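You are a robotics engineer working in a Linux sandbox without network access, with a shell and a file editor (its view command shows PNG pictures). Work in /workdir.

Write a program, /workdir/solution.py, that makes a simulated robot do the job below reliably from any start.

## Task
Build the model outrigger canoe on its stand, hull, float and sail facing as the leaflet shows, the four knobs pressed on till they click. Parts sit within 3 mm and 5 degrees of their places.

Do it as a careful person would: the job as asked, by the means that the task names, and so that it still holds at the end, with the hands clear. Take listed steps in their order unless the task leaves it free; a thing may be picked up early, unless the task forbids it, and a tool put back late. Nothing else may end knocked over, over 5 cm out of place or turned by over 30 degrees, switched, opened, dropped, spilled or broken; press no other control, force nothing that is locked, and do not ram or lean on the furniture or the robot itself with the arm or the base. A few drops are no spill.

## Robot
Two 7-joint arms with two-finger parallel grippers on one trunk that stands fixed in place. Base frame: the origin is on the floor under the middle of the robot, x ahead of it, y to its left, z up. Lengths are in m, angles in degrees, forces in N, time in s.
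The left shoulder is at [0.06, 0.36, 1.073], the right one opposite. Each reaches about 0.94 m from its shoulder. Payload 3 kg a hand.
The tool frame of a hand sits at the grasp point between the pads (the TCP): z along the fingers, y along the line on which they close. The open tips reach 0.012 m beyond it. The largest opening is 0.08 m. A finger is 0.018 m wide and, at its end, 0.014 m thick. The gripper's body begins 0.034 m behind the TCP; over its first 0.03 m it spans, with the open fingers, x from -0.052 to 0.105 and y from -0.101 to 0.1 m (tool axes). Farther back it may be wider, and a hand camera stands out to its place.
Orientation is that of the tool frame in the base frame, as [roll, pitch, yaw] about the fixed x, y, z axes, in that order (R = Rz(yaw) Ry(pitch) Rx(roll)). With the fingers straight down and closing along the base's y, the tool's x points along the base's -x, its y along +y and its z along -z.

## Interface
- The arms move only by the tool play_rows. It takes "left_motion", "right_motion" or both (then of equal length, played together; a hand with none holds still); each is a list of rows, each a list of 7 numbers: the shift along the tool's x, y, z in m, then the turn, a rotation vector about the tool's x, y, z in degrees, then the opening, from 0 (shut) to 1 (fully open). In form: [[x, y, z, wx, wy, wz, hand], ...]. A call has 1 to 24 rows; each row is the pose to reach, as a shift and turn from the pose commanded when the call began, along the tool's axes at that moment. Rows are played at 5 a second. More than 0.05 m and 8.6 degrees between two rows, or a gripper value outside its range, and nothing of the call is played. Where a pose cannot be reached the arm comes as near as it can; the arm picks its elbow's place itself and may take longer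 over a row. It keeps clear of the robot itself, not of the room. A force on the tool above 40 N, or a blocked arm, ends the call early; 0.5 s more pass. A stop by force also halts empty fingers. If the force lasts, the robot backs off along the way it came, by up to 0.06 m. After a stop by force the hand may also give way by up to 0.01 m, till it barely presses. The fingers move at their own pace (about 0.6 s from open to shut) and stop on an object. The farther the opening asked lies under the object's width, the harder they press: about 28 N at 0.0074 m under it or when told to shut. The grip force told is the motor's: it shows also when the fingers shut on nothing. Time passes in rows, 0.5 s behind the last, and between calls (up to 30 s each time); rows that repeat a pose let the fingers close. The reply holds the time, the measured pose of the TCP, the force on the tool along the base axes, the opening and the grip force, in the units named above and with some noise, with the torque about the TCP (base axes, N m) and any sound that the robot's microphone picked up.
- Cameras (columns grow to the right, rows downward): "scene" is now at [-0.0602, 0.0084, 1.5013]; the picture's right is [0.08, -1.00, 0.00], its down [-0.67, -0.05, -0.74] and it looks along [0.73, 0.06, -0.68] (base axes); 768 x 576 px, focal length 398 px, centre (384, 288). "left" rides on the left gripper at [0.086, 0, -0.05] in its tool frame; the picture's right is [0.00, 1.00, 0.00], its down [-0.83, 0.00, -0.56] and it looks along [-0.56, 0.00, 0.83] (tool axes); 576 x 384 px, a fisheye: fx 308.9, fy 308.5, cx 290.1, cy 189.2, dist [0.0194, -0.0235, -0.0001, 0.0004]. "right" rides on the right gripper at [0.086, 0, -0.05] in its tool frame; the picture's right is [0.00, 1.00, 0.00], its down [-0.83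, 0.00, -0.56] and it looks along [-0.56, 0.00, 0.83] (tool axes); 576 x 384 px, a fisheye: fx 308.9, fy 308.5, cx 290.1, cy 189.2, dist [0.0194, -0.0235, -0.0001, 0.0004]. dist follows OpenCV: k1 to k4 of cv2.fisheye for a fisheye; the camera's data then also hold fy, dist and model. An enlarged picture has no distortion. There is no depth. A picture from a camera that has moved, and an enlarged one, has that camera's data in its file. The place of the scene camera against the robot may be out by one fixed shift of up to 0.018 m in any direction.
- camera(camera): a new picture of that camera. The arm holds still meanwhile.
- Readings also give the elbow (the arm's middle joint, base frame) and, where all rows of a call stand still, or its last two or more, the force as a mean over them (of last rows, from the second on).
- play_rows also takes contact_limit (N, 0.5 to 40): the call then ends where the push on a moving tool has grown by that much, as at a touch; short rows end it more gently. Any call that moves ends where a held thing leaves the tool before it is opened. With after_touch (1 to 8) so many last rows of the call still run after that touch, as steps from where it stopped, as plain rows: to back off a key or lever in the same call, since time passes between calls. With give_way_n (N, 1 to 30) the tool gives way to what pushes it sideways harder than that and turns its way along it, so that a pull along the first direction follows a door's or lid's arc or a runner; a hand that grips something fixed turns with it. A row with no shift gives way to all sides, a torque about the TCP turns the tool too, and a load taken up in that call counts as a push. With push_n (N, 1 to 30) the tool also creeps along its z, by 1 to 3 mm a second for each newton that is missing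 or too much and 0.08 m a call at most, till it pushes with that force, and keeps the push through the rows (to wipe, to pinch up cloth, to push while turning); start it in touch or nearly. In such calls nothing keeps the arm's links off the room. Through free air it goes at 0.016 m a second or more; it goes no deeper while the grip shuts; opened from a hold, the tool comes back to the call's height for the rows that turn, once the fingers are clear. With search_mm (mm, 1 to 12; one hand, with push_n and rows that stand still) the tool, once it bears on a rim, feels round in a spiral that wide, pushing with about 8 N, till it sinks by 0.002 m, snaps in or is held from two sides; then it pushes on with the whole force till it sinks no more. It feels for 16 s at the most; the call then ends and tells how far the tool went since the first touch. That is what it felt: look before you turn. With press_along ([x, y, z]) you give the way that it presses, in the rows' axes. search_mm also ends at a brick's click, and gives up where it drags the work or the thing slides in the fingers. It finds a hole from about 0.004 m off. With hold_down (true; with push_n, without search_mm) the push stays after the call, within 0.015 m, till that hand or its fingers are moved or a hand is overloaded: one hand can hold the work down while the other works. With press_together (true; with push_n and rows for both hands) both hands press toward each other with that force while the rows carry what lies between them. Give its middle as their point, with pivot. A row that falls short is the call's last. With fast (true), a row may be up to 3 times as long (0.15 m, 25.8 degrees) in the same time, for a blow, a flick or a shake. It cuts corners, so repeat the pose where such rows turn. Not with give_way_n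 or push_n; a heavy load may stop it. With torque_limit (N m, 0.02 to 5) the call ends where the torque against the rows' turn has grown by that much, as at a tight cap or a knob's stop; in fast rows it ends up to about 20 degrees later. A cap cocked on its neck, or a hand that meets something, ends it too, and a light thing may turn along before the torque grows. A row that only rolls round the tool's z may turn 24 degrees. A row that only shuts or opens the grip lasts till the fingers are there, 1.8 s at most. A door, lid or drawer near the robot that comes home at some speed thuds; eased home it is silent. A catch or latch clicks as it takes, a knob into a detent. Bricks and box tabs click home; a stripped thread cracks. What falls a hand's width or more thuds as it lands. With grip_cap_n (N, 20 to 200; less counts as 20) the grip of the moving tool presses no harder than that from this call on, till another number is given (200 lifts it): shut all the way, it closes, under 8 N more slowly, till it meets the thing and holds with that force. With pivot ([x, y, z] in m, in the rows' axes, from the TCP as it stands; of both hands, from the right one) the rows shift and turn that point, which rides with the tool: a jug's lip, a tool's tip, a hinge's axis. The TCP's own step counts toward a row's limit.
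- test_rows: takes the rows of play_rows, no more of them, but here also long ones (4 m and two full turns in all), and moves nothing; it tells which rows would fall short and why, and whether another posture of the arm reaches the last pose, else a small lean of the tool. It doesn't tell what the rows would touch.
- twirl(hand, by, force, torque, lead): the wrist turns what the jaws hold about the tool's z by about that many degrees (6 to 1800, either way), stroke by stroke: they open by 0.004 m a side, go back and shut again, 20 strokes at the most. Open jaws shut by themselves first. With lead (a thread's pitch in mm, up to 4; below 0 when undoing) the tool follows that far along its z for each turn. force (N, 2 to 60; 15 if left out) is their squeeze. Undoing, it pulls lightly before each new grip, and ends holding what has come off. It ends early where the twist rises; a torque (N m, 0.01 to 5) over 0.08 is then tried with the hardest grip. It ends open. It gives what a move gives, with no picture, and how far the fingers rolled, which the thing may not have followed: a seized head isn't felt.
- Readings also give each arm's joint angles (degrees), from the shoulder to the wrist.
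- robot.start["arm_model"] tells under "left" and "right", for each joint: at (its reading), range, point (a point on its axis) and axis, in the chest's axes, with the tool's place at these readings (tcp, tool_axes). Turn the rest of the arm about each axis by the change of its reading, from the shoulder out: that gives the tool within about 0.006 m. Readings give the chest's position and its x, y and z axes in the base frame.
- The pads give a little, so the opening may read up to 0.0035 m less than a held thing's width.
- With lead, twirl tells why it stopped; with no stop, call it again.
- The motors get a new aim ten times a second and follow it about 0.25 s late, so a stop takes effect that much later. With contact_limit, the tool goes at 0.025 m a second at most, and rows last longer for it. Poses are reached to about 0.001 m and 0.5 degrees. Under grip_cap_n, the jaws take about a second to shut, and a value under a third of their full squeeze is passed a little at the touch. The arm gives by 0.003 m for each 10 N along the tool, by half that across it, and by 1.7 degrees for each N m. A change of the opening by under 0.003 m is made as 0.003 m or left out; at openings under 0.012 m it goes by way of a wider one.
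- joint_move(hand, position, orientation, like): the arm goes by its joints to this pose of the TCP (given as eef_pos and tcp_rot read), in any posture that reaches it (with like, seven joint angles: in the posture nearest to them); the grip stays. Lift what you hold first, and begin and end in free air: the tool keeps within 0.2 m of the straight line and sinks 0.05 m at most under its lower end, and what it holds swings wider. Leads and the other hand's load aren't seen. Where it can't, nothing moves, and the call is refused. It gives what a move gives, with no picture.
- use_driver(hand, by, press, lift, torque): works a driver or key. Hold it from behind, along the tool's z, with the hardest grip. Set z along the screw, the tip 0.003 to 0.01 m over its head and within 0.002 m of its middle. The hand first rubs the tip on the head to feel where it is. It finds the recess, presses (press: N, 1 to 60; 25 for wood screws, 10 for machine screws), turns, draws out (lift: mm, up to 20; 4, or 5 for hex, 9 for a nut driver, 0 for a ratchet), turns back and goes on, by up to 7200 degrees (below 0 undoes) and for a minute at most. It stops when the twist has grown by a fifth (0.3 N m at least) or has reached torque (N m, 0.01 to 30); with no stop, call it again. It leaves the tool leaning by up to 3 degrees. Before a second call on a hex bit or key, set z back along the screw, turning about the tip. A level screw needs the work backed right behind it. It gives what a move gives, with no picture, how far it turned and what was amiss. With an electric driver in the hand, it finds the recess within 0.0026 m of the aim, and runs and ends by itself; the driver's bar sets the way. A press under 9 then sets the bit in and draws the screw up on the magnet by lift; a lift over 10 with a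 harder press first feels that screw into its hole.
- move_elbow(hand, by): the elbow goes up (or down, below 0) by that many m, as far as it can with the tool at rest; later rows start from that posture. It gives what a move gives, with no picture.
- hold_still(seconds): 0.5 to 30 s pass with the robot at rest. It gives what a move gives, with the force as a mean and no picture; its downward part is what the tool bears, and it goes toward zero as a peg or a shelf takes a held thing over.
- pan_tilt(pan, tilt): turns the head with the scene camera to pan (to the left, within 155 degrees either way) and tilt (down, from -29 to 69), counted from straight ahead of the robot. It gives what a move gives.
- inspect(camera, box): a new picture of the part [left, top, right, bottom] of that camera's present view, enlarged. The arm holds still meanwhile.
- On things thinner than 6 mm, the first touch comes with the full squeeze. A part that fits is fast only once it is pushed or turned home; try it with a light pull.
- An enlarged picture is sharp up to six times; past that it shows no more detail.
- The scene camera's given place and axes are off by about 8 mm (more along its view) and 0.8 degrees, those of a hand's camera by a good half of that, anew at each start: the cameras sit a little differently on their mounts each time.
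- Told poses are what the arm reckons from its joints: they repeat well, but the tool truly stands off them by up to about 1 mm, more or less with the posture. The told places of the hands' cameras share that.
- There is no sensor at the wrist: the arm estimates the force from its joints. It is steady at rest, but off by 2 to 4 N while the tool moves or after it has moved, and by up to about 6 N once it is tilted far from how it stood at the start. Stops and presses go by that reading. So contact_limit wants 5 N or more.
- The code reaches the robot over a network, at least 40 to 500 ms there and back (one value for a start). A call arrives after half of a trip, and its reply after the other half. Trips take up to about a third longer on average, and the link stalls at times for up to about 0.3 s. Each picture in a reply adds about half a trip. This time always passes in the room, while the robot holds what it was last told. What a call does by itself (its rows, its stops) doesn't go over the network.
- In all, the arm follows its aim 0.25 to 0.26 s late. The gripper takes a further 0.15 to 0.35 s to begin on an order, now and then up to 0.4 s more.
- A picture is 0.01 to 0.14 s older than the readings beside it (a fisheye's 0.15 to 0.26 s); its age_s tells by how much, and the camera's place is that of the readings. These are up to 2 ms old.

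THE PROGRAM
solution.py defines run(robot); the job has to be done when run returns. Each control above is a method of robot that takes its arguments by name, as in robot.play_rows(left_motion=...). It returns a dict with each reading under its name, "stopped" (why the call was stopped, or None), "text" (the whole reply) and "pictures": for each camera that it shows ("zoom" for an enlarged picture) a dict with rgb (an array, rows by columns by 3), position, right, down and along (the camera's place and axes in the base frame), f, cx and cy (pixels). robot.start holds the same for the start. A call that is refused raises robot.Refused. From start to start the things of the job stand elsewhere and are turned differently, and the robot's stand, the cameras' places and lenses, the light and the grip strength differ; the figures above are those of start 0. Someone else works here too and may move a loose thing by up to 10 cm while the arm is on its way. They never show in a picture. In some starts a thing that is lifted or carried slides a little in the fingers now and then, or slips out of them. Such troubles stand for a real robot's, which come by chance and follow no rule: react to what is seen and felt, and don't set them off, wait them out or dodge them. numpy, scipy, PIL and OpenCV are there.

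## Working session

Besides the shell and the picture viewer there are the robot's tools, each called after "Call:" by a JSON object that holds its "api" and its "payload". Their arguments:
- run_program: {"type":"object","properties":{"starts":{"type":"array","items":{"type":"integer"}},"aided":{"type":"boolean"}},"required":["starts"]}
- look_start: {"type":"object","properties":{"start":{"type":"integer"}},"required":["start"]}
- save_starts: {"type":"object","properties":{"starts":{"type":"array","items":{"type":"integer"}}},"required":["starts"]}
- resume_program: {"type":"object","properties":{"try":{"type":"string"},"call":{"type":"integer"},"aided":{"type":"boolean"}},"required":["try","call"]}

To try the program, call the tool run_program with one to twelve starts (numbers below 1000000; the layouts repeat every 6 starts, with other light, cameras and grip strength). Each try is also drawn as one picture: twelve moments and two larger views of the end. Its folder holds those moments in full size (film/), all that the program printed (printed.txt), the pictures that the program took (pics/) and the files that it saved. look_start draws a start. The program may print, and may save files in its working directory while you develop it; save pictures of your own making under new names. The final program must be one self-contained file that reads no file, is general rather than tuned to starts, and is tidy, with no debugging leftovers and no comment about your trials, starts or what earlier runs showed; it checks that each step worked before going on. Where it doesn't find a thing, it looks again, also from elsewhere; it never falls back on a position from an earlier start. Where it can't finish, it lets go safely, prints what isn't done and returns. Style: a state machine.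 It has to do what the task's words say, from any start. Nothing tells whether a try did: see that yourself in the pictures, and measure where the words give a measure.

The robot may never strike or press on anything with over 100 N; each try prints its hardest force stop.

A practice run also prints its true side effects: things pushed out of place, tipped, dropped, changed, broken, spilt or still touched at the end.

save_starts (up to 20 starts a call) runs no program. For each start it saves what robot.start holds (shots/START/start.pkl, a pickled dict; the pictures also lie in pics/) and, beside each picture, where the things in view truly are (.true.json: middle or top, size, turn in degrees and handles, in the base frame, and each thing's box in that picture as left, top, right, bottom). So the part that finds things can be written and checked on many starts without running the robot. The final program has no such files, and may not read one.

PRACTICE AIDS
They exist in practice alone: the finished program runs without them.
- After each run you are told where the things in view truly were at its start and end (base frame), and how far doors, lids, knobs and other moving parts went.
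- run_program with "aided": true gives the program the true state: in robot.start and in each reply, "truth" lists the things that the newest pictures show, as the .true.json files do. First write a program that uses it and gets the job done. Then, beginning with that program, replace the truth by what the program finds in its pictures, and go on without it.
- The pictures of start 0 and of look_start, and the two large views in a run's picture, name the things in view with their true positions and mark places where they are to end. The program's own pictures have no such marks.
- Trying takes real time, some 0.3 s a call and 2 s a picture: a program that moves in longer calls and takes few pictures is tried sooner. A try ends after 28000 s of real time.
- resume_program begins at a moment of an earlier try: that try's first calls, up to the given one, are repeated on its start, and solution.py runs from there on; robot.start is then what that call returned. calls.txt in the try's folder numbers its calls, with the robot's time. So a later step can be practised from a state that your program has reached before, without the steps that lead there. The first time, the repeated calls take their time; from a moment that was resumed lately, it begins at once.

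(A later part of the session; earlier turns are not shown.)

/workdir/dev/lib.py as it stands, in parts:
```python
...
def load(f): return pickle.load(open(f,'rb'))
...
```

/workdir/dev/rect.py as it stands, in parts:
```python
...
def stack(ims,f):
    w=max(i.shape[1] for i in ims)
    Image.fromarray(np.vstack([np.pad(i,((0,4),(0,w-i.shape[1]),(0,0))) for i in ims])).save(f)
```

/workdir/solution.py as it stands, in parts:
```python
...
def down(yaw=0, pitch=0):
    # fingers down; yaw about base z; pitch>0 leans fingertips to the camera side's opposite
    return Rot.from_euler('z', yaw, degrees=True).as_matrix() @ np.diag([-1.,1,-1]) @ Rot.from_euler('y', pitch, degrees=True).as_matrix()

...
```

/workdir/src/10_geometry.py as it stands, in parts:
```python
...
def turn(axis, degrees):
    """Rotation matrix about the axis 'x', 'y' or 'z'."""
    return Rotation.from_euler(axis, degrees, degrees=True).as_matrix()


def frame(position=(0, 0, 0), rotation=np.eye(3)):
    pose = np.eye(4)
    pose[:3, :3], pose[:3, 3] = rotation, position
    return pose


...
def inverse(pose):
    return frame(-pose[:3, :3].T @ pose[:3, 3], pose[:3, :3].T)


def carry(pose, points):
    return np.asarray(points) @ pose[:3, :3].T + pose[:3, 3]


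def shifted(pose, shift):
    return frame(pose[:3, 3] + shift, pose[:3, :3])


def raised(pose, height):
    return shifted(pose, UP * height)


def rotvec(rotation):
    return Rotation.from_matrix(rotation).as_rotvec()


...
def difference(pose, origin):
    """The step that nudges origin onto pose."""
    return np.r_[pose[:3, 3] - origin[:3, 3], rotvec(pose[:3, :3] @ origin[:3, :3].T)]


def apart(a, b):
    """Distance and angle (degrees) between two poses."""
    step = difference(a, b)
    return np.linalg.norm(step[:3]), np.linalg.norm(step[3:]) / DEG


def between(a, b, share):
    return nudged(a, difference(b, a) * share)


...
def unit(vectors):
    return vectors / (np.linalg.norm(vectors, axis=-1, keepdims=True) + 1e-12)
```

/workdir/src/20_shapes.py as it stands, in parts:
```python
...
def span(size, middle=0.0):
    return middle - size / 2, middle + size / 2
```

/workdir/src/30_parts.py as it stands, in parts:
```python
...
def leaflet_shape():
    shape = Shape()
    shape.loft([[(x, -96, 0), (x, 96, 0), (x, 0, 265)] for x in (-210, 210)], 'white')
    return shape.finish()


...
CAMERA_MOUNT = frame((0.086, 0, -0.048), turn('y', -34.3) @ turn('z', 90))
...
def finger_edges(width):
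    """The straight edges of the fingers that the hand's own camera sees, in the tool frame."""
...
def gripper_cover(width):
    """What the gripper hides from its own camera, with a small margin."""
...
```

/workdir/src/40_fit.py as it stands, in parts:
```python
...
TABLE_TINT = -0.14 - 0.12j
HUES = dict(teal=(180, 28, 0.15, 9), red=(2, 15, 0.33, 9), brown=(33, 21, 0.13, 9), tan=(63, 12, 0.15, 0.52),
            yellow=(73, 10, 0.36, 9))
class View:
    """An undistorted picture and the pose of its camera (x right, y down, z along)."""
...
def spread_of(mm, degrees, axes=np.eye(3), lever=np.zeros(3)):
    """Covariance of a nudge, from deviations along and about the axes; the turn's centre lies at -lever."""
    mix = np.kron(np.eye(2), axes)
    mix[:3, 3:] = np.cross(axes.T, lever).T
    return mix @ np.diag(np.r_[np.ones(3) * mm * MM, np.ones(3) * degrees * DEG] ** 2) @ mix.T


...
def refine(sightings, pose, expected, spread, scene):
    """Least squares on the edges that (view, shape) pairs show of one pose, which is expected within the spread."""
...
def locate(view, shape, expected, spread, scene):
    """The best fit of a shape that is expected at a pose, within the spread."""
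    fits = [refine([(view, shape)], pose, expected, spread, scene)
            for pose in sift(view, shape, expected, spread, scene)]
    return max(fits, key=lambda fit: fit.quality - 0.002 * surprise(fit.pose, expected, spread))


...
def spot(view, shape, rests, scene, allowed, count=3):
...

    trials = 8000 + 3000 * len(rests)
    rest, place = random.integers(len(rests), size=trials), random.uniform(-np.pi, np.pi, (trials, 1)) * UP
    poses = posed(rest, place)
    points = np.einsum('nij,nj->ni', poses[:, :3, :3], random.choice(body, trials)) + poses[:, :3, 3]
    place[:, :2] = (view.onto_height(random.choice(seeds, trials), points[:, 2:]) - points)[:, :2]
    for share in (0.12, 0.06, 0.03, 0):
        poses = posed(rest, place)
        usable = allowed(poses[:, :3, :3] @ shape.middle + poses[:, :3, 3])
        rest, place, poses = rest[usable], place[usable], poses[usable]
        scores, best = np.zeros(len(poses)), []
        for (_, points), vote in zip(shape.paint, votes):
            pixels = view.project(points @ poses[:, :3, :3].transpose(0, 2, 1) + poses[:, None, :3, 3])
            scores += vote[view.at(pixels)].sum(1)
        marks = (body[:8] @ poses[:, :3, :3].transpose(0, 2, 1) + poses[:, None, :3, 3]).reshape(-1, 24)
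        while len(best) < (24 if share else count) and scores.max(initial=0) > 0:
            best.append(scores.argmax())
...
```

View /workdir/pics/m.png

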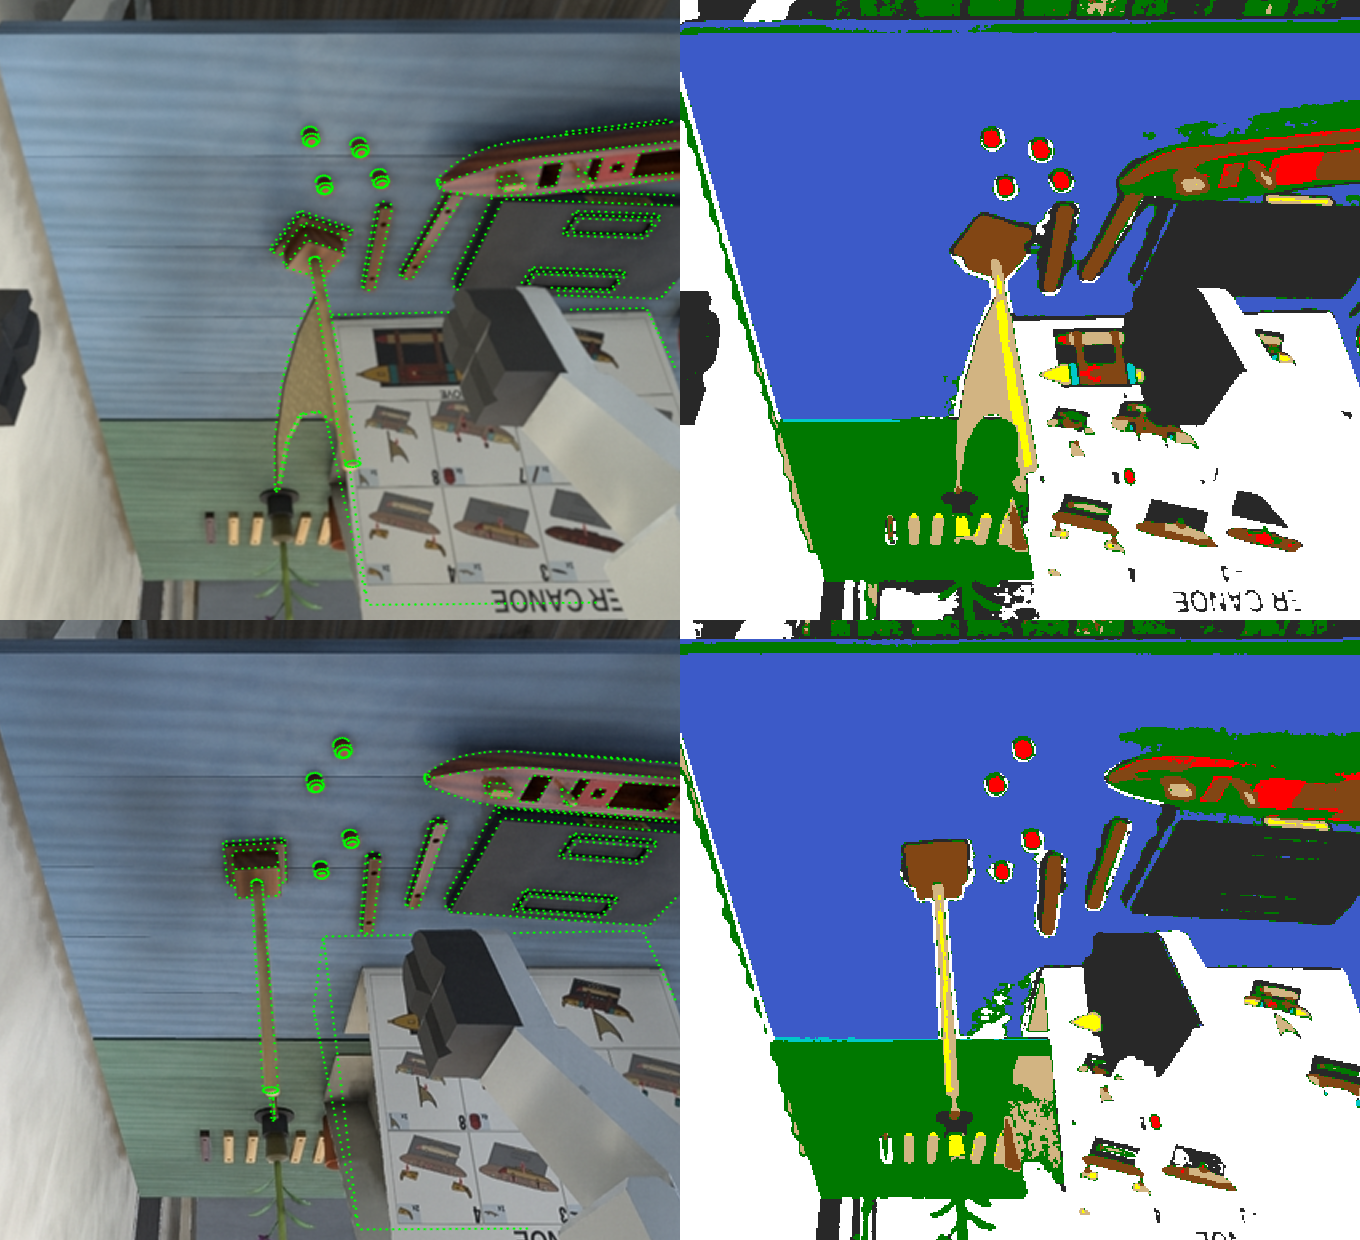

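```bash
cd /workdir && python3 - <<'E'
s=open('src/40_fit.py').read()
s=s.replace("brown=(33, 21, 0.13, 9)","brown=(25, 29, 0.11, 9)")
s=s.replace("usable = allowed(poses[:, :3, :3] @ shape.middle + poses[:, :3, 3])","usable = allowed(poses)")
open('src/40_fit.py','w').write(s)
s=open('src/30_parts.py').read()
s=s.replace("""(x, 0, 265)] for x in (-210, 210)], 'white')
""","""(x, 38, 265)] for x in (-210, 210)], 'white')
    shape.box(span(420), (-112, -100), (0, 0.2), 'table', drawn=False)
""")
open('src/30_parts.py','w').write(s)
E
cat > src/50_arms.py <<'E'
# ---------------------------------------------------------------- the arms

FINGERS_DOWN = np.diag([-1.0, 1.0, -1.0])
FULL_OPENING = 0.08


class Trouble(Exception):
    """Something didn't go as planned; the state machine decides what follows."""


class Bumped(Trouble):
    pass


class Dropped(Trouble):
    pass


def tool_pose(position, yaw=0.0, tilt=0.0):
    """Fingers down. At yaw 0 the camera is on the robot's side and looks ahead; a tilt lifts the camera."""
    return frame(position, turn('z', yaw) @ FINGERS_DOWN @ turn('y', tilt))


def heading(poses):
    """The turn of a tool about the vertical, in radians."""
    upright = poses[..., :3, :3] @ FINGERS_DOWN
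    return np.arctan2(upright[..., 1, 0] - upright[..., 0, 1], upright[..., 0, 0] + upright[..., 1, 1])


class Arm:
    """Kinematics of one arm, for many postures at once."""

    def __init__(self, start, side):
        model, chest = start['arm_model'][side], frame(start['chest position'], np.array(start['chest axes']).T)
        self.home, self.limits = np.radians(model['at']), np.radians(model['range'])
        self.limits[3, 0] = max(self.limits[3, 0], 28 * DEG)
        self.points, self.axes = carry(chest, model['point']), unit(np.array(model['axis']) @ chest[:3, :3].T)
        self.tool = chest @ frame(model['tcp'], Rotation.from_matrix(np.array(model['tool_axes']).T).as_matrix())

    def forward(self, joints):
        """Tool poses, and a point on each joint's axis with its direction."""
        poses, points, axes = np.tile(np.eye(4), (len(joints), 1, 1)), [], []
        for point, axis, angles in zip(self.points, self.axes, (joints - self.home).T):
            points.append(poses[:, :3, :3] @ point + poses[:, :3, 3])
            axes.append(poses[:, :3, :3] @ axis)
            poses[:, :3, :3] = poses[:, :3, :3] @ Rotation.from_rotvec(np.outer(angles, axis)).as_matrix()
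            poses[:, :3, 3] = points[-1] - poses[:, :3, :3] @ point
        return poses @ self.tool, np.stack(points, 1), np.stack(axes, 1)

    def bearing(self, poses):
        reach = poses[..., :2, 3] - self.points[0, :2]
        return np.arctan2(reach[..., 1], reach[..., 0])

    def twist(self, poses):
        """The turn of the tool against the arm's plane, within the range of the last joint."""
        offset = heading(self.tool) - self.bearing(self.tool)
        middle = offset + np.sign(self.axes[6, 2]) * (self.limits[6].mean() - self.home[6])
        return middle + (heading(poses) - self.bearing(poses) - middle + np.pi) % (2 * np.pi) - np.pi

    def solve(self, poses):
        """Joint angles with the elbow up, and whether they reach the poses with room to spare."""
        joints = np.tile([0, 0.3, 0, 1.7, 0, self.home[5], 0.0], (len(poses), 1))
        joints[:, 0] = self.bearing(poses) * np.sign(self.axes[0, 2])
        joints[:, 6] = self.home[6] + np.sign(self.axes[6, 2]) * (self.twist(poses) - self.twist(self.tool))
        for _ in range(25):
            reached, points, axes = self.forward(joints)
            error = np.c_[poses[:, :3, 3] - reached[:, :3, 3],
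                          0.3 * rotvec(poses[:, :3, :3] @ reached[:, :3, :3].transpose(0, 2, 1))]
            slopes = np.concatenate([np.cross(axes, reached[:, None, :3, 3] - points), 0.3 * axes], 2)
            slopes[:, 2] = 0
            step = slopes @ np.linalg.solve(slopes.transpose(0, 2, 1) @ slopes + 1e-4 * np.eye(6), error[..., None])
            step = step[..., 0] / np.maximum(1, np.abs(step).max(1) / 0.4)
            joints = np.clip(joints + step, self.limits[:, 0] + 4 * DEG, self.limits[:, 1] - 4 * DEG)
        return joints, np.linalg.norm(error, axis=1) < 0.3 * MM

    def balls(self, joints):
        """Centres of balls that stand for the forearm and the wrist."""
        tools, points, axes = self.forward(joints)
        elbow, wrist = points[:, 3], points[:, 5]
        balls = [elbow + share * (wrist - elbow) for share in (0.2, 0.4, 0.6, 0.8)]
        balls += [wrist + side * 0.06 * axes[:, 5] for side in (-1, 0, 1)]
        return np.stack(balls + [tools[:, :3, 3] - back * tools[:, :3, 2] for back in (0.16, 0.23)], 1)

    def line(self, start, end, stride=0.03):
        """Poses on the straight way to the end, turning the way round that the wrist allows."""
        yaws = [self.twist(pose) + self.bearing(pose) for pose in (start, end)]
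        leans = [frame(pose[:3, 3], turn('z', -yaw / DEG) @ pose[:3, :3]) for pose, yaw in zip((start, end), yaws)]
        distance, angle = apart(*leans)
        count = int(max(distance / stride, (angle + abs(yaws[1] - yaws[0]) / DEG) / 7.5)) + 1
        poses = []
        for share in np.arange(1, count + 1) / count:
            lean = between(*leans, share)
            poses.append(frame(lean[:3, 3], turn('z', np.interp(share, (0, 1), yaws) / DEG) @ lean[:3, :3]))
        return poses


class Hand:
    """One arm with its gripper and camera."""

    def __init__(self, robot, side, readings):
        self.robot, self.side, self.readings = robot, side, readings
        self.arm, self.mount = Arm(robot.start, side), CAMERA_MOUNT
        self.lens = robot.start['pictures'][side]
        self.opening, self.load = min(self.width, FULL_OPENING), None

    @property
    def pose(self):
        rotation = Rotation.from_euler('xyz', self.readings[self.side + '_tcp_rot'], degrees=True)
        return frame(self.readings[self.side + '_eef_pos'], rotation.as_matrix())

    @property
    def width(self):
        return self.readings[self.side + '_grip_width']

    @property
    def joints(self):
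        return np.radians(self.readings[self.side + '_joint angles'])

    @property
    def force(self):
        return np.array(self.readings[self.side + '_ft_force'])

    def call(self, name, **arguments):
        try:
            reply = getattr(self.robot, name)(**arguments)
        except self.robot.Refused as refusal:
            raise Trouble(f'{name} was refused: {refusal}')
        self.readings.update(reply)
        return reply

    def play(self, poses, **options):
        """One call of rows through the poses; it returns the reply."""
        back = inverse(self.pose)
        rows = [[*map(float, difference(back @ pose, np.eye(4)) * [1, 1, 1, 1 / DEG, 1 / DEG, 1 / DEG]),
                 float(self.opening / FULL_OPENING)] for pose in poses]
        reply = self.call('play_rows', **{self.side + '_motion': rows}, **options)
        if self.load and self.width < self.load.width - 5 * MM:
            raise Dropped(f'the {self.load.thing.kind} left the {self.side} hand')
        return reply

    def move(self, *waypoints, stride=0.03):
        """Go through the waypoints in free air."""
        poses = [self.pose]
        for waypoint in waypoints:
            poses += self.arm.line(poses[-1], waypoint, stride)
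        calls = np.array_split(poses[1:], (len(poses) + 20) // 22)
        for rows in calls:
            lead_in = self.arm.line(self.pose, rows[0], stride + 2 * MM)[:-1][:2]
            stopped = self.play(lead_in + list(rows))['stopped']
            if stopped or apart(self.pose, rows[-1])[0] > 0.012:
                raise Bumped(f'the {self.side} arm was stopped: {stopped or "it fell short"}')

    def grip(self, opening):
        self.opening = float(np.clip(opening, 0, FULL_OPENING))
        self.play([self.pose] * 2)

    def look(self, points, margin=0.08):
        """An enlarged picture of the hand's camera that takes in the points."""
        local = carry(inverse(self.pose @ self.mount), points)
        slopes = np.clip(local[:, :2] / np.maximum(local[:, 2:], 0.01), (-1.1, -1.3), (1.1, 0.85))
        middle = np.clip((slopes.min(0) + slopes.max(0)) / 2, -0.6, 0.6)
        half = max(np.abs(slopes - middle).max() + margin, 0.2)
        ends = middle + [[-half, 0], [half, 0]]
        radius = np.linalg.norm(ends, axis=1, keepdims=True) + 1e-9
        (left, v0), (right, v1) = self.lens['f'] * ends * np.arctan(radius) / radius + (self.lens['cx'], self.lens['cy'])
        rows, columns = self.lens['rgb'].shape[:2]
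        row = np.clip((v0 + v1) / 2, 10, rows - 10)
        box = [max(left, 0), row - 10, min(right, columns), row + 10]
        picture = self.call('inspect', camera=self.side, box=[int(round(edge)) for edge in box])['pictures']['zoom']
        return View(picture, self.pose @ self.mount, [(gripper_cover(self.width), self.pose)])

    def calibrate(self):
        """Find how the camera sits on its mount, from the edges of the fingers at two openings."""
        sightings, spread = [], spread_of(4, 0.35, lever=-CAMERA_MOUNT[:3, 3])
        for opening in (FULL_OPENING, 0.02):
            self.grip(opening)
            shape = finger_edges(self.width)
            view = self.look(carry(self.pose, shape.lines[:, :3]), margin=0.15)
            view.pose, view.covers = CAMERA_MOUNT, []
            sightings.append((view, shape))
        fits = [refine(sightings, locate(*sighting, np.eye(4), spread, []).pose, np.eye(4), spread, [])
                for sighting in sightings]
        fit = max(fits, key=lambda fit: fit.quality)
        if fit.quality < 0.65:
            raise Trouble(f'the {self.side} camera does not show the fingers clearly')
        self.mount = inverse(fit.pose) @ CAMERA_MOUNT


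E
cat > dev/build.py <<'E'
"""build.py [extra files]: concatenates src/*.py (+ dev extras) into solution.py"""
import glob,sys
text=''.join(open(f).read() for f in sorted(glob.glob('/workdir/src/*.py'))).rstrip()+'\n'
for f in sys.argv[1:]: text+='\n\n'+open(f).read()
open('/workdir/solution.py','w').write(text); compile(text,'solution.py','exec'); print(text.count('\n'),'lines')
E
cat > dev/x_motion.py <<'E'
import pickle
def run(robot):
    np.set_printoptions(precision=2,suppress=True,linewidth=160)
    rd=dict(robot.start); H={s:Hand(robot,s,rd) for s in('left','right')}
    H['left'].move(tool_pose((0.47,0.27,1.12))); H['right'].move(tool_pose((0.45,-0.2,1.12)))
    for s,h in H.items():
        h.calibrate(); h.grip(0)
        y0,y1=(-0.12,0.58) if s=='left' else (-0.48,0.25)
        v=h.look(np.array([[x,y,0.74] for x in(0.52,1.0) for y in(y0,y1)]),0)
        pickle.dump(dict(pic=dict(rgb=v.rgb,f=v.f,cx=v.centre[0]+.5,cy=v.centre[1]+.5),pose=v.pose,tcp=h.pose,width=h.width),open(s+'_survey.pkl','wb'))
        print(s,difference(h.mount,CAMERA_MOUNT)*[1e3,1e3,1e3,57,57,57],v.f)
    if abs(robot.start['left_eef_pos'][0]-0.667)>1e-3: return
    pickle.dump({k:v for k,v in robot.start.items()},open('start.pkl','wb'))
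    H['right'].move(tool_pose((0.40,-0.36,1.05)))
    h=H['left']; rng=np.random.default_rng(0)
    for P in (tool_pose((0.67,0.15,0.9),90),tool_pose((0.67,-0.1,0.9),-90),tool_pose((0.85,0.35,0.88),180,25),tool_pose((0.67,0.1,0.9),0)):
        h.move(P); q,ok=h.arm.solve(P[None]); print('joints',h.joints/DEG,q[0]/DEG,ok,difference(h.pose,P)*[1e3,1e3,1e3,57,57,57],h.force)
    def err(P): return difference(h.pose,P)[:3]*1e3
    for mode in('plain','wiggle','wiggle2','vert'):
        E=[]
        for i in range(6):
            h.play([shifted(P,np.r_[rng.normal(size=2)*0.002,0.002])]); p0=h.pose
            if mode=='plain': rows=[P,P]
            if mode=='wiggle': rows=[shifted(P,0.002*(1-k/12)*np.array([np.cos(k*np.pi/2),np.sin(k*np.pi/2),np.cos(k*np.pi/2+1)])) for k in range(13)]
            if mode=='wiggle2': rows=[shifted(P,0.0015*(1-k/20)*np.array([np.cos(k*np.pi/3),np.sin(k*np.pi/3),np.cos(k*np.pi/3+1)])) for k in range(21)]
            if mode=='vert': rows=[raised(P,z) for z in(0.005,0.01,0.008,0.005,0.002,0,0)]
            h.play(rows); e1=err(P); h.play([P if mode=='plain' else r for r in rows]); e2=err(P); h.call('hold_still',seconds=2); E.append(np.r_[e1,e2,err(P)])
        print(mode); print(np.array(E))
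E
python3 dev/build.py dev/x_motion.py && python3 - <<'E'
import sys; sys.path.insert(0,'/workdir/dev')
from lib import *
st=load('shots/0/start.pkl')
print({k:v for k,v in st['pictures']['left'].items() if k!='rgb'})
for s in('left','right'):
    a=Arm(st,s); print(np.degrees(a.limits).T,a.axes[[0,6]],a.points)
    sg=1 if s=='left' else -1
    P=np.array([tool_pose((0.67,sg*0.1,0.82),y) for y in range(-180,180,20)]); t=time.time(); q,ok=a.solve(P); print(time.time()-t,ok*1,np.degrees(q[:,6]).round())
    for tl in(0,15,25,35):
        P=np.array([tool_pose((x,sg*0.36,0.76),180,tl) for x in np.arange(0.8,1.0,0.005)]); q,ok=a.solve(P); print(tl,0.8+0.005*(ok.sum()-1),np.degrees(q[0]).round())
E
```

```text
863 lines
{'position': array([0.581, 0.146, 1.094]), 'right': array([ 0.001,  1.   , -0.001]), 'down': array([ 0.827, -0.001,  0.562]), 'along': array([ 0.562, -0.001, -0.827]), 'f': 308.9, 'cx': 290.1, 'cy': 189.2, 'fy': 308.5, 'dist': array([ 0.019, -0.024, -0.   ,  0.   ]), 'model': 'fisheye', 'age_s': 0.226}
[[-164.  -99. -164.   28. -164.  -33. -209.]
 [ 164.   99.  164.  174.  164.  179.  119.]] [[ 0.  0. -1.]
 [ 0.  0.  1.]] [[0.06  0.36  1.073]
 [0.06  0.36  1.073]
 [0.155 0.338 1.373]
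 [0.229 0.31  1.348]
 [0.585 0.176 1.25 ]
 [0.585 0.176 1.25 ]
 [0.667 0.145 1.143]]
0.006460905075073242 [1 1 1 1 1 1 1 1 1 1 1 1 1 1 0 0 1 1] [-157. -137. -117.  -97.  -77.  -57.  -37.  -17.    3.   23.   43.   63.   83.  103.  115. -205. -197. -177.]
0 0.8550000000000001 [   0.   59.    0.   74.   -0.   47. -180.]
15 0.9 [   0.   54.    0.   89.   -0.   22. -180.]
25 0.925 [  -0.   53.    0.   95.   -0.    6. -180.]
35 0.9400000000000001 [   0.   55.    0.   99.    0.   -9. -180.]
[[-164.  -99. -164.   28. -164.  -33. -209.]
 [ 164.   99.  164.  174.  164.  179.  119.]] [[ 0.     0.     1.   ]
 [-0.001  0.    -1.   ]] [[ 0.06  -0.36   1.073]
 [ 0.06  -0.36   1.073]
 [-0.044 -0.363  1.371]
 [ 0.033 -0.354  1.398]
 [ 0.399 -0.32   1.26 ]
 [ 0.399 -0.32   1.26 ]
 [ 0.487 -0.312  1.153]]
0.005975008010864258 [1 1 1 0 0 1 1 1 1 1 1 1 1 1 1 1 1 1] [-157. -177. -197. -205.  115.  103.   83.   63.   43.   23.    3.  -17.  -37.  -57.  -77.  -97. -117. -137.]
0 0.8550000000000001 [   0.   59.    0.   74.    0.   47. -180.]
15 0.9 [   0.   54.    0.   89.    0.   22. -180.]
25 0.925 [   0.   53.    0.   95.   -0.    6. -180.]
35 0.9400000000000001 [   0.   55.    0.   99.    0.   -9. -180.]
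```

Call:
{"api": "run_program", "payload": {"starts": [0]}}

```text
start 0: the program ran to its end; ended at 277 s after 117 calls; force stops 0; side effects: none; picture: runs/009_start0/film.png
truly, at the start (base frame, m): canoe stand middle [0.804, 0.092, 0.751], turned -93.0 degrees; canoe hull middle [0.643, 0.061, 0.772], turned -81.0 degrees; outrigger float middle [0.865, 0.28, 0.772], turned 0.0 degrees; canoe sail middle [0.852, -0.254, 0.859], turned 155.0 degrees; deck cover middle [0.826, 0.35, 0.763], turned 163.0 degrees; canoe seat middle [0.606, 0.308, 0.749], turned -85.0 degrees; cross boom middle [0.788, -0.093, 0.745], turned -10.0 degrees; deck cover middle [0.842, 0.444, 0.763], turned 35.0 degrees; canoe seat middle [0.707, 0.4, 0.749], turned -92.0 degrees; cross boom middle [0.809, -0.151, 0.745], turned 2.0 degrees; boom knob middle [0.655, -0.194, 0.747], turned 160.0 degrees; boom knob middle [0.641, -0.245, 0.747], turned 145.0 degrees; boom knob middle [0.697, -0.166, 0.747], turned 165.0 degrees; boom knob middle [0.706, -0.224, 0.747], turned 162.0 degrees; mast holder middle [0.796, -0.229, 0.756], turned 155.0 degrees; leaflet middle [1.037, 0.025, 0.873], turned -88.0 degrees
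truly, at the end (base frame, m): canoe stand middle [0.804, 0.092, 0.751], turned -93.0 degrees; canoe hull middle [0.643, 0.061, 0.772], turned -81.0 degrees; outrigger float middle [0.865, 0.28, 0.772], turned 0.0 degrees; canoe sail middle [0.852, -0.254, 0.859], turned 155.0 degrees; deck cover middle [0.826, 0.35, 0.763], turned 163.0 degrees; canoe seat middle [0.606, 0.308, 0.749], turned -85.0 degrees; cross boom middle [0.788, -0.093, 0.745], turned -10.0 degrees; deck cover middle [0.842, 0.444, 0.763], turned 35.0 degrees; canoe seat middle [0.707, 0.4, 0.749], turned -92.0 degrees; cross boom middle [0.809, -0.151, 0.745], turned 2.0 degrees; boom knob middle [0.655, -0.194, 0.747], turned 160.0 degrees; boom knob middle [0.641, -0.245, 0.747], turned 145.0 degrees; boom knob middle [0.697, -0.166, 0.747], turned 165.0 degrees; boom knob middle [0.706, -0.224, 0.747], turned 162.0 degrees; leaflet middle [1.037, 0.025, 0.873], turned -88.0 degrees; mast holder middle [0.796, -0.229, 0.756], turned 155.0 degrees
left [-1.2  -0.38 -6.69 -0.18 -0.12 -0.46] 357.8
right [ 1.8  -3.57  1.8   0.04  0.06  0.3 ] 349.0
joints [ 14.2  28.3   5.3 105.3  -3.8  46.6 111.7] [ 18.99  28.23   0.   105.4   -0.    46.36 108.99] [ True] [ 0.  -0.5  1.5  0.2 -0.1  0.2] [-1.6 -0.7 -0.2]
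joints [ 16.   56.4  34.6  65.1 -30.8  67.2 -40.2] [ 37.03  50.68   0.    66.55  -0.    62.77 -52.97] [ True] [-0.3 -0.1  0.1  0.1  0.1 -0.2] [ 1.5  0.4 -0.3]
joints [ -30.3   55.6   39.4   83.2  -54.6   32.4 -149.4] [   0.72   46.28    0.     86.67   -0.82   22.05 -178.59] [ True] [-0.9   0.2  -0.2  -0.09 -0.3  -0.14] [1.1 0.6 1.1]
joints [  3.1  33.   22.4 100.6 -15.9  49.6  32.5] [ 23.09  31.04   0.   100.7   -0.    48.26  23.09] [ True] [-1.   2.   0.6  0.1 -0.  -0.3] [0.7 0.  0.9]
plain
[[ 0.3 -0.5 -0.3 -0.7  0.3 -0.1 -0.7  0.3 -0.2]
 [ 0.2  0.  -0.8  0.3  0.  -0.6  0.3  0.  -0.7]
 [-0.5  0.6  0.2  0.6 -0.7  0.2  0.5 -0.6  0.2]
 [ 0.5  0.6  0.2 -0.8  0.   0.  -0.8  0.1  0. ]
 [-0.2  0.1 -0.2 -0.3 -0.1 -0.2 -0.3  0.  -0.2]
 [-0.6 -0.4 -0.4  0.4 -0.1 -0.5  0.4 -0.1 -0.4]]
wiggle
[[-0.3  0.1 -0.5  0.8  0.  -0.3  0.8  0.  -0.3]
 [ 0.4 -0.8 -0.4 -0.2  0.6  0.2 -0.2  0.6  0.2]
 [ 0.2  0.1  0.  -0.7 -0.4  0.  -0.7 -0.4 -0.1]
 [-0.5  0.1  0.1 -0.4 -0.2  0.2 -0.4 -0.2  0.2]
 [-0.4  0.7 -0.1 -0.1 -0.2 -0.3 -0.1 -0.1 -0.3]
 [ 0.3  0.4  0.5  0.  -0.5 -0.2  0.  -0.5 -0.2]]
wiggle2
[[-0.6 -0.1  0.2  0.4 -0.6  0.7  0.4 -0.6  0.7]
 [ 0.2  0.5  0.1 -0.1 -0.4 -0.6  0.  -0.4 -0.6]
 [ 0.1 -0.2  0.8 -0.5 -0.3  0.  -0.5 -0.3  0. ]
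 [ 0.3 -0.7  0.8 -0.8  0.   0.  -0.8  0.   0. ]
 [ 0.1  0.1  0.5 -0.2  0.4 -0.6 -0.2  0.4 -0.6]
 [ 0.5  0.1  0.2 -0.2  0.5 -0.3 -0.2  0.5 -0.2]]
vert
[[ 0.2  0.3  0.9  0.2  0.1 -0.8  0.2  0.1 -0.7]
 [ 0.3 -0.2 -0.1  0.1 -0.1  0.8  0.1 -0.1  0.9]
 [-0.1  0.1 -0.8 -0.5  0.1  0.3 -0.6  0.1  0.4]
 [-1.3 -0.4 -0.4  0.1  0.5 -0.1  0.1  0.5  0. ]
 [-0.8 -0.3 -0.3  0.5 -0.1 -0.2  0.6  0.  -0.2]
 [-0.4 -0.1 -0.8 -0.3  0.3  0.  -0.3  0.2  0. ]]
```

```bash
cd /workdir && tail -22 runs/008_start0/printed.txt | cut -c1-120 | head -20; cat > dev/x_motion2.py <<'E'
def run(robot):
    np.set_printoptions(precision=2,suppress=True,linewidth=160)
    rd=dict(robot.start); H={s:Hand(robot,s,rd) for s in('left','right')}
    h=H['left']; h.move(tool_pose((0.67,0.1,0.9),-90)); print(h.joints/DEG)
    r=h.call('move_elbow',hand='left',by=0.2); print(h.joints/DEG,h.pose[:3,3],r['time_s'],r['text'][:200])
    h.move(tool_pose((0.67,0.1,0.9),0)); print(h.joints/DEG); h.call('move_elbow',hand='left',by=0.2); print(h.joints/DEG)
    P=h.pose[:3,3].copy(); cmd=np.zeros(3); f=open('log.txt','w')
    def go(*ts,**kw):
        nonlocal cmd
        rows=[[float(x) for x in (np.array(t)-cmd)*[-1e-3,1e-3,-1e-3]]+[0,0,0,1] for t in ts]; cmd=np.array(ts[-1],float)
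        h.call('play_rows',left_motion=rows,**kw); e=(h.pose[:3,3]-P)*1e3-cmd
        print(cmd,e,(h.joints/DEG).round(2),rd['left_tcp_rot'],h.force,rd['time_s'],file=f); return e
    for name,seq in dict(zAB=[[(0,0,5)],[(0,0,0)]],xAB=[[(5,0,0)],[(0,0,0)]],yAB=[[(0,5,0)],[(0,0,0)]],zABA=[[(0,0,5),(0,0,0),(0,0,0),(0,0,0)]],still=[[(0,0,0)]]).items():
        print(name,file=f); E=[]
        for i in range(6):
            E.append(np.concatenate([go(*s) for s in seq]))
        print(name,np.mean(E,0),np.std(E,0))
    print('ramp x',np.array([go((x,0,0))[0] for x in np.r_[np.arange(1,13),np.arange(11,-1,-1)]*0.25]))
    print('ramp y',np.array([go((0,x,0))[1] for x in np.r_[np.arange(1,13),np.arange(11,-1,-1)]*0.25]))
    print('ramp z',np.array([go((0,0,x)) for x in np.arange(1,13)*-1.5]).T)
E
python3 dev/build.py dev/x_motion2.py
```

```text
right -> [ 0.4197 -0.33    1.1004] got [ 0.4197 -0.33    1.1004] [180.0, 0.0, -179.9] None [1.5, -0.4, -1.3] 0.0195 13.8
left -> [0.66 0.1  0.9 ] got [0.6601 0.1015 0.9009] [-180.0, 0.0, 180.0] None [1.3, -1.2, 0.2] 0.0203 18.5 []
[0. 0. 0.] [0.  0.8 0.6] [-180.0, 0.0, 180.0] [1.4, -0.6, 0.1] 20.2
[0. 0. 0.] [0.  0.8 0.5] [-180.0, 0.0, 180.0] [1.4, -0.7, 0.0] 21.3
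[0.3 0.  0. ] [0.  0.8 0.6] [-180.0, 0.0, 180.0] [1.5, -0.7, 0.1] 22.3
[0.3 0.  0. ] [0.  0.8 0.6] [-180.0, 0.0, 180.0] [1.5, -0.7, 0.0] 23.3
[0.3 0.  0. ] [-0.7  0.7  0.3] [-180.0, 0.0, 180.0] [1.0, -0.6, -0.3] 24.3
[-0.3  0.   0. ] [-0.7  0.7  0.3] [-180.0, 0.0, 180.0] [1.0, -0.7, -0.3] 25.4
[-0.3  0.   0. ] [0.3 0.9 0.7] [-180.0, 0.0, 180.0] [0.8, -0.8, 0.2] 26.4
[0.  0.3 0. ] [0.3 0.9 0.6] [-180.0, 0.0, 180.0] [0.8, -0.8, 0.2] 27.4
[0.  0.3 0. ] [0.3 0.9 0.6] [-180.0, 0.0, 180.0] [0.7, -0.8, 0.1] 28.4
[ 0.  -0.3  0. ] [0.3 0.9 0.6] [-180.0, 0.0, 180.0] [0.7, -0.8, 0.2] 29.4
[0.  0.  0.3] [ 0.2  0.8 -0.5] [-180.0, 0.0, 180.0] [1.1, -0.7, 0.7] 30.5
[0.  0.  0.3] [ 0.2  0.8 -0.5] [-180.0, 0.0, 180.0] [1.1, -0.8, 0.7] 31.5
[0. 0. 5.] [ 0.1  0.8 -5.5] [-180.0, 0.0, 180.0] [1.3, -0.2, 1.5] 32.5
[0. 0. 5.] [ -0.4   1.3 -10.2] [-180.0, 0.0, 180.0] [1.4, -0.7, 0.0] 33.5
[ 0.  0. -5.] [-0.5  1.  -5.1] [-180.0, 0.0, 180.0] [0.7, -1.1, -1.7] 34.5
[0. 0. 0.] [-0.5  1.  -5.4] [-180.0, 0.0, 180.0] [0.7, -1.1, -1.8] 35.6
[2. 0. 0.] [-2.8  0.9 -5.5] [-180.0, 0.0, 180.0] [1.3, -0.9, -1.0] 36.6
[0. 0. 0.] [-2.6  0.9 -5.5] [-180.0, 0.0, 180.0] [1.3, -0.8, -0.9] 37.6
855 lines
```

Call:
{"api": "run_program", "payload": {"starts": [0]}}

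```text
start 0: the program ran to its end; ended at 123 s after 112 calls; force stops 0; side effects: none; picture: runs/010_start0/film.png
truly, at the start (base frame, m): canoe stand middle [0.804, 0.092, 0.751], turned -93.0 degrees; canoe hull middle [0.643, 0.061, 0.772], turned -81.0 degrees; outrigger float middle [0.865, 0.28, 0.772], turned 0.0 degrees; canoe sail middle [0.852, -0.254, 0.859], turned 155.0 degrees; deck cover middle [0.826, 0.35, 0.763], turned 163.0 degrees; canoe seat middle [0.606, 0.308, 0.749], turned -85.0 degrees; cross boom middle [0.788, -0.093, 0.745], turned -10.0 degrees; deck cover middle [0.842, 0.444, 0.763], turned 35.0 degrees; canoe seat middle [0.707, 0.4, 0.749], turned -92.0 degrees; cross boom middle [0.809, -0.151, 0.745], turned 2.0 degrees; boom knob middle [0.655, -0.194, 0.747], turned 160.0 degrees; boom knob middle [0.641, -0.245, 0.747], turned 145.0 degrees; boom knob middle [0.697, -0.166, 0.747], turned 165.0 degrees; boom knob middle [0.706, -0.224, 0.747], turned 162.0 degrees; mast holder middle [0.796, -0.229, 0.756], turned 155.0 degrees; leaflet middle [1.037, 0.025, 0.873], turned -88.0 degrees
truly, at the end (base frame, m): canoe stand middle [0.804, 0.092, 0.751], turned -93.0 degrees; canoe hull middle [0.643, 0.061, 0.772], turned -81.0 degrees; outrigger float middle [0.865, 0.28, 0.772], turned 0.0 degrees; canoe sail middle [0.852, -0.254, 0.859], turned 155.0 degrees; deck cover middle [0.826, 0.35, 0.763], turned 163.0 degrees; canoe seat middle [0.606, 0.308, 0.749], turned -85.0 degrees; cross boom middle [0.788, -0.093, 0.745], turned -10.0 degrees; deck cover middle [0.842, 0.444, 0.763], turned 35.0 degrees; canoe seat middle [0.707, 0.4, 0.749], turned -92.0 degrees; cross boom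 middle [0.809, -0.151, 0.745], turned 2.0 degrees; boom knob middle [0.655, -0.194, 0.747], turned 160.0 degrees; boom knob middle [0.641, -0.245, 0.747], turned 145.0 degrees; boom knob middle [0.697, -0.166, 0.747], turned 165.0 degrees; boom knob middle [0.706, -0.224, 0.747], turned 162.0 degrees; leaflet middle [1.037, 0.025, 0.873], turned -88.0 degrees; mast holder middle [0.796, -0.229, 0.756], turned 155.0 degrees
[  6.1  32.6  19.1 100.4 -13.2  49.2 -58.9]
[  6.1  32.7  19.1 100.4 -13.2  49.3 -58.9] [0.67 0.1  0.9 ] 4.5 time_s: 4.5
left_eef_pos: [0.6698, 0.1, 0.8999]
left_tcp_rot: [-179.9, 0.2, 90.0]
left_ft_force: [0.2, -0.2, 1.5]
left_torque: [0.02, -0.06, -0.07]
left_grip_width: 0.0801
left_grip_force: 0.1
left_jo
[ 20.3  31.2   3.3 100.6  -2.5  48.4  24.9]
[ 20.2  31.2   3.3 100.6  -2.5  48.4  24.8]
zAB [0.28 0.17 0.17 0.47 0.25 0.63] [0.11 0.27 0.23 0.16 0.29 0.2 ]
xAB [0.63 0.48 0.48 0.6  0.23 0.2 ] [0.3  0.13 0.37 0.25 0.19 0.32]
yAB [0.7  0.32 0.2  0.22 0.3  0.38] [0.2  0.19 0.34 0.16 0.28 0.2 ]
zABA [0.27 0.45 0.43] [0.05 0.08 0.25]
still [0.2 0.3 0.6] [0. 0. 0.]
ramp x [ 0.05  0.9   0.55  0.3   0.05 -0.2   0.45  0.1  -0.15 -0.4  -0.65  0.3   0.45  0.7   0.25  0.5   0.75  0.1   0.45  0.7   0.95  1.2   0.45  0.7 ]
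ramp y [-0.05 -0.3   0.65  0.3   0.05 -0.2  -0.45  0.4   0.05 -0.2  -0.45 -0.7  -0.45 -0.2   0.05  0.3   0.55  0.8   0.05  0.4   0.65  0.9   1.15 -0.1 ]
ramp z [[ 0.6  0.6  0.5  0.4  0.5  0.6  0.3  0.2  0.3  0.5  0.4  0.3]
 [ 0.   0.1  0.  -0.1  0.   0.  -0.1  0.2  0.   0.   0.  -0.1]
 [ 0.9 -0.   0.8  0.5  0.5  0.8  0.3  0.4  0.5  0.8  0.2  0.9]]
```

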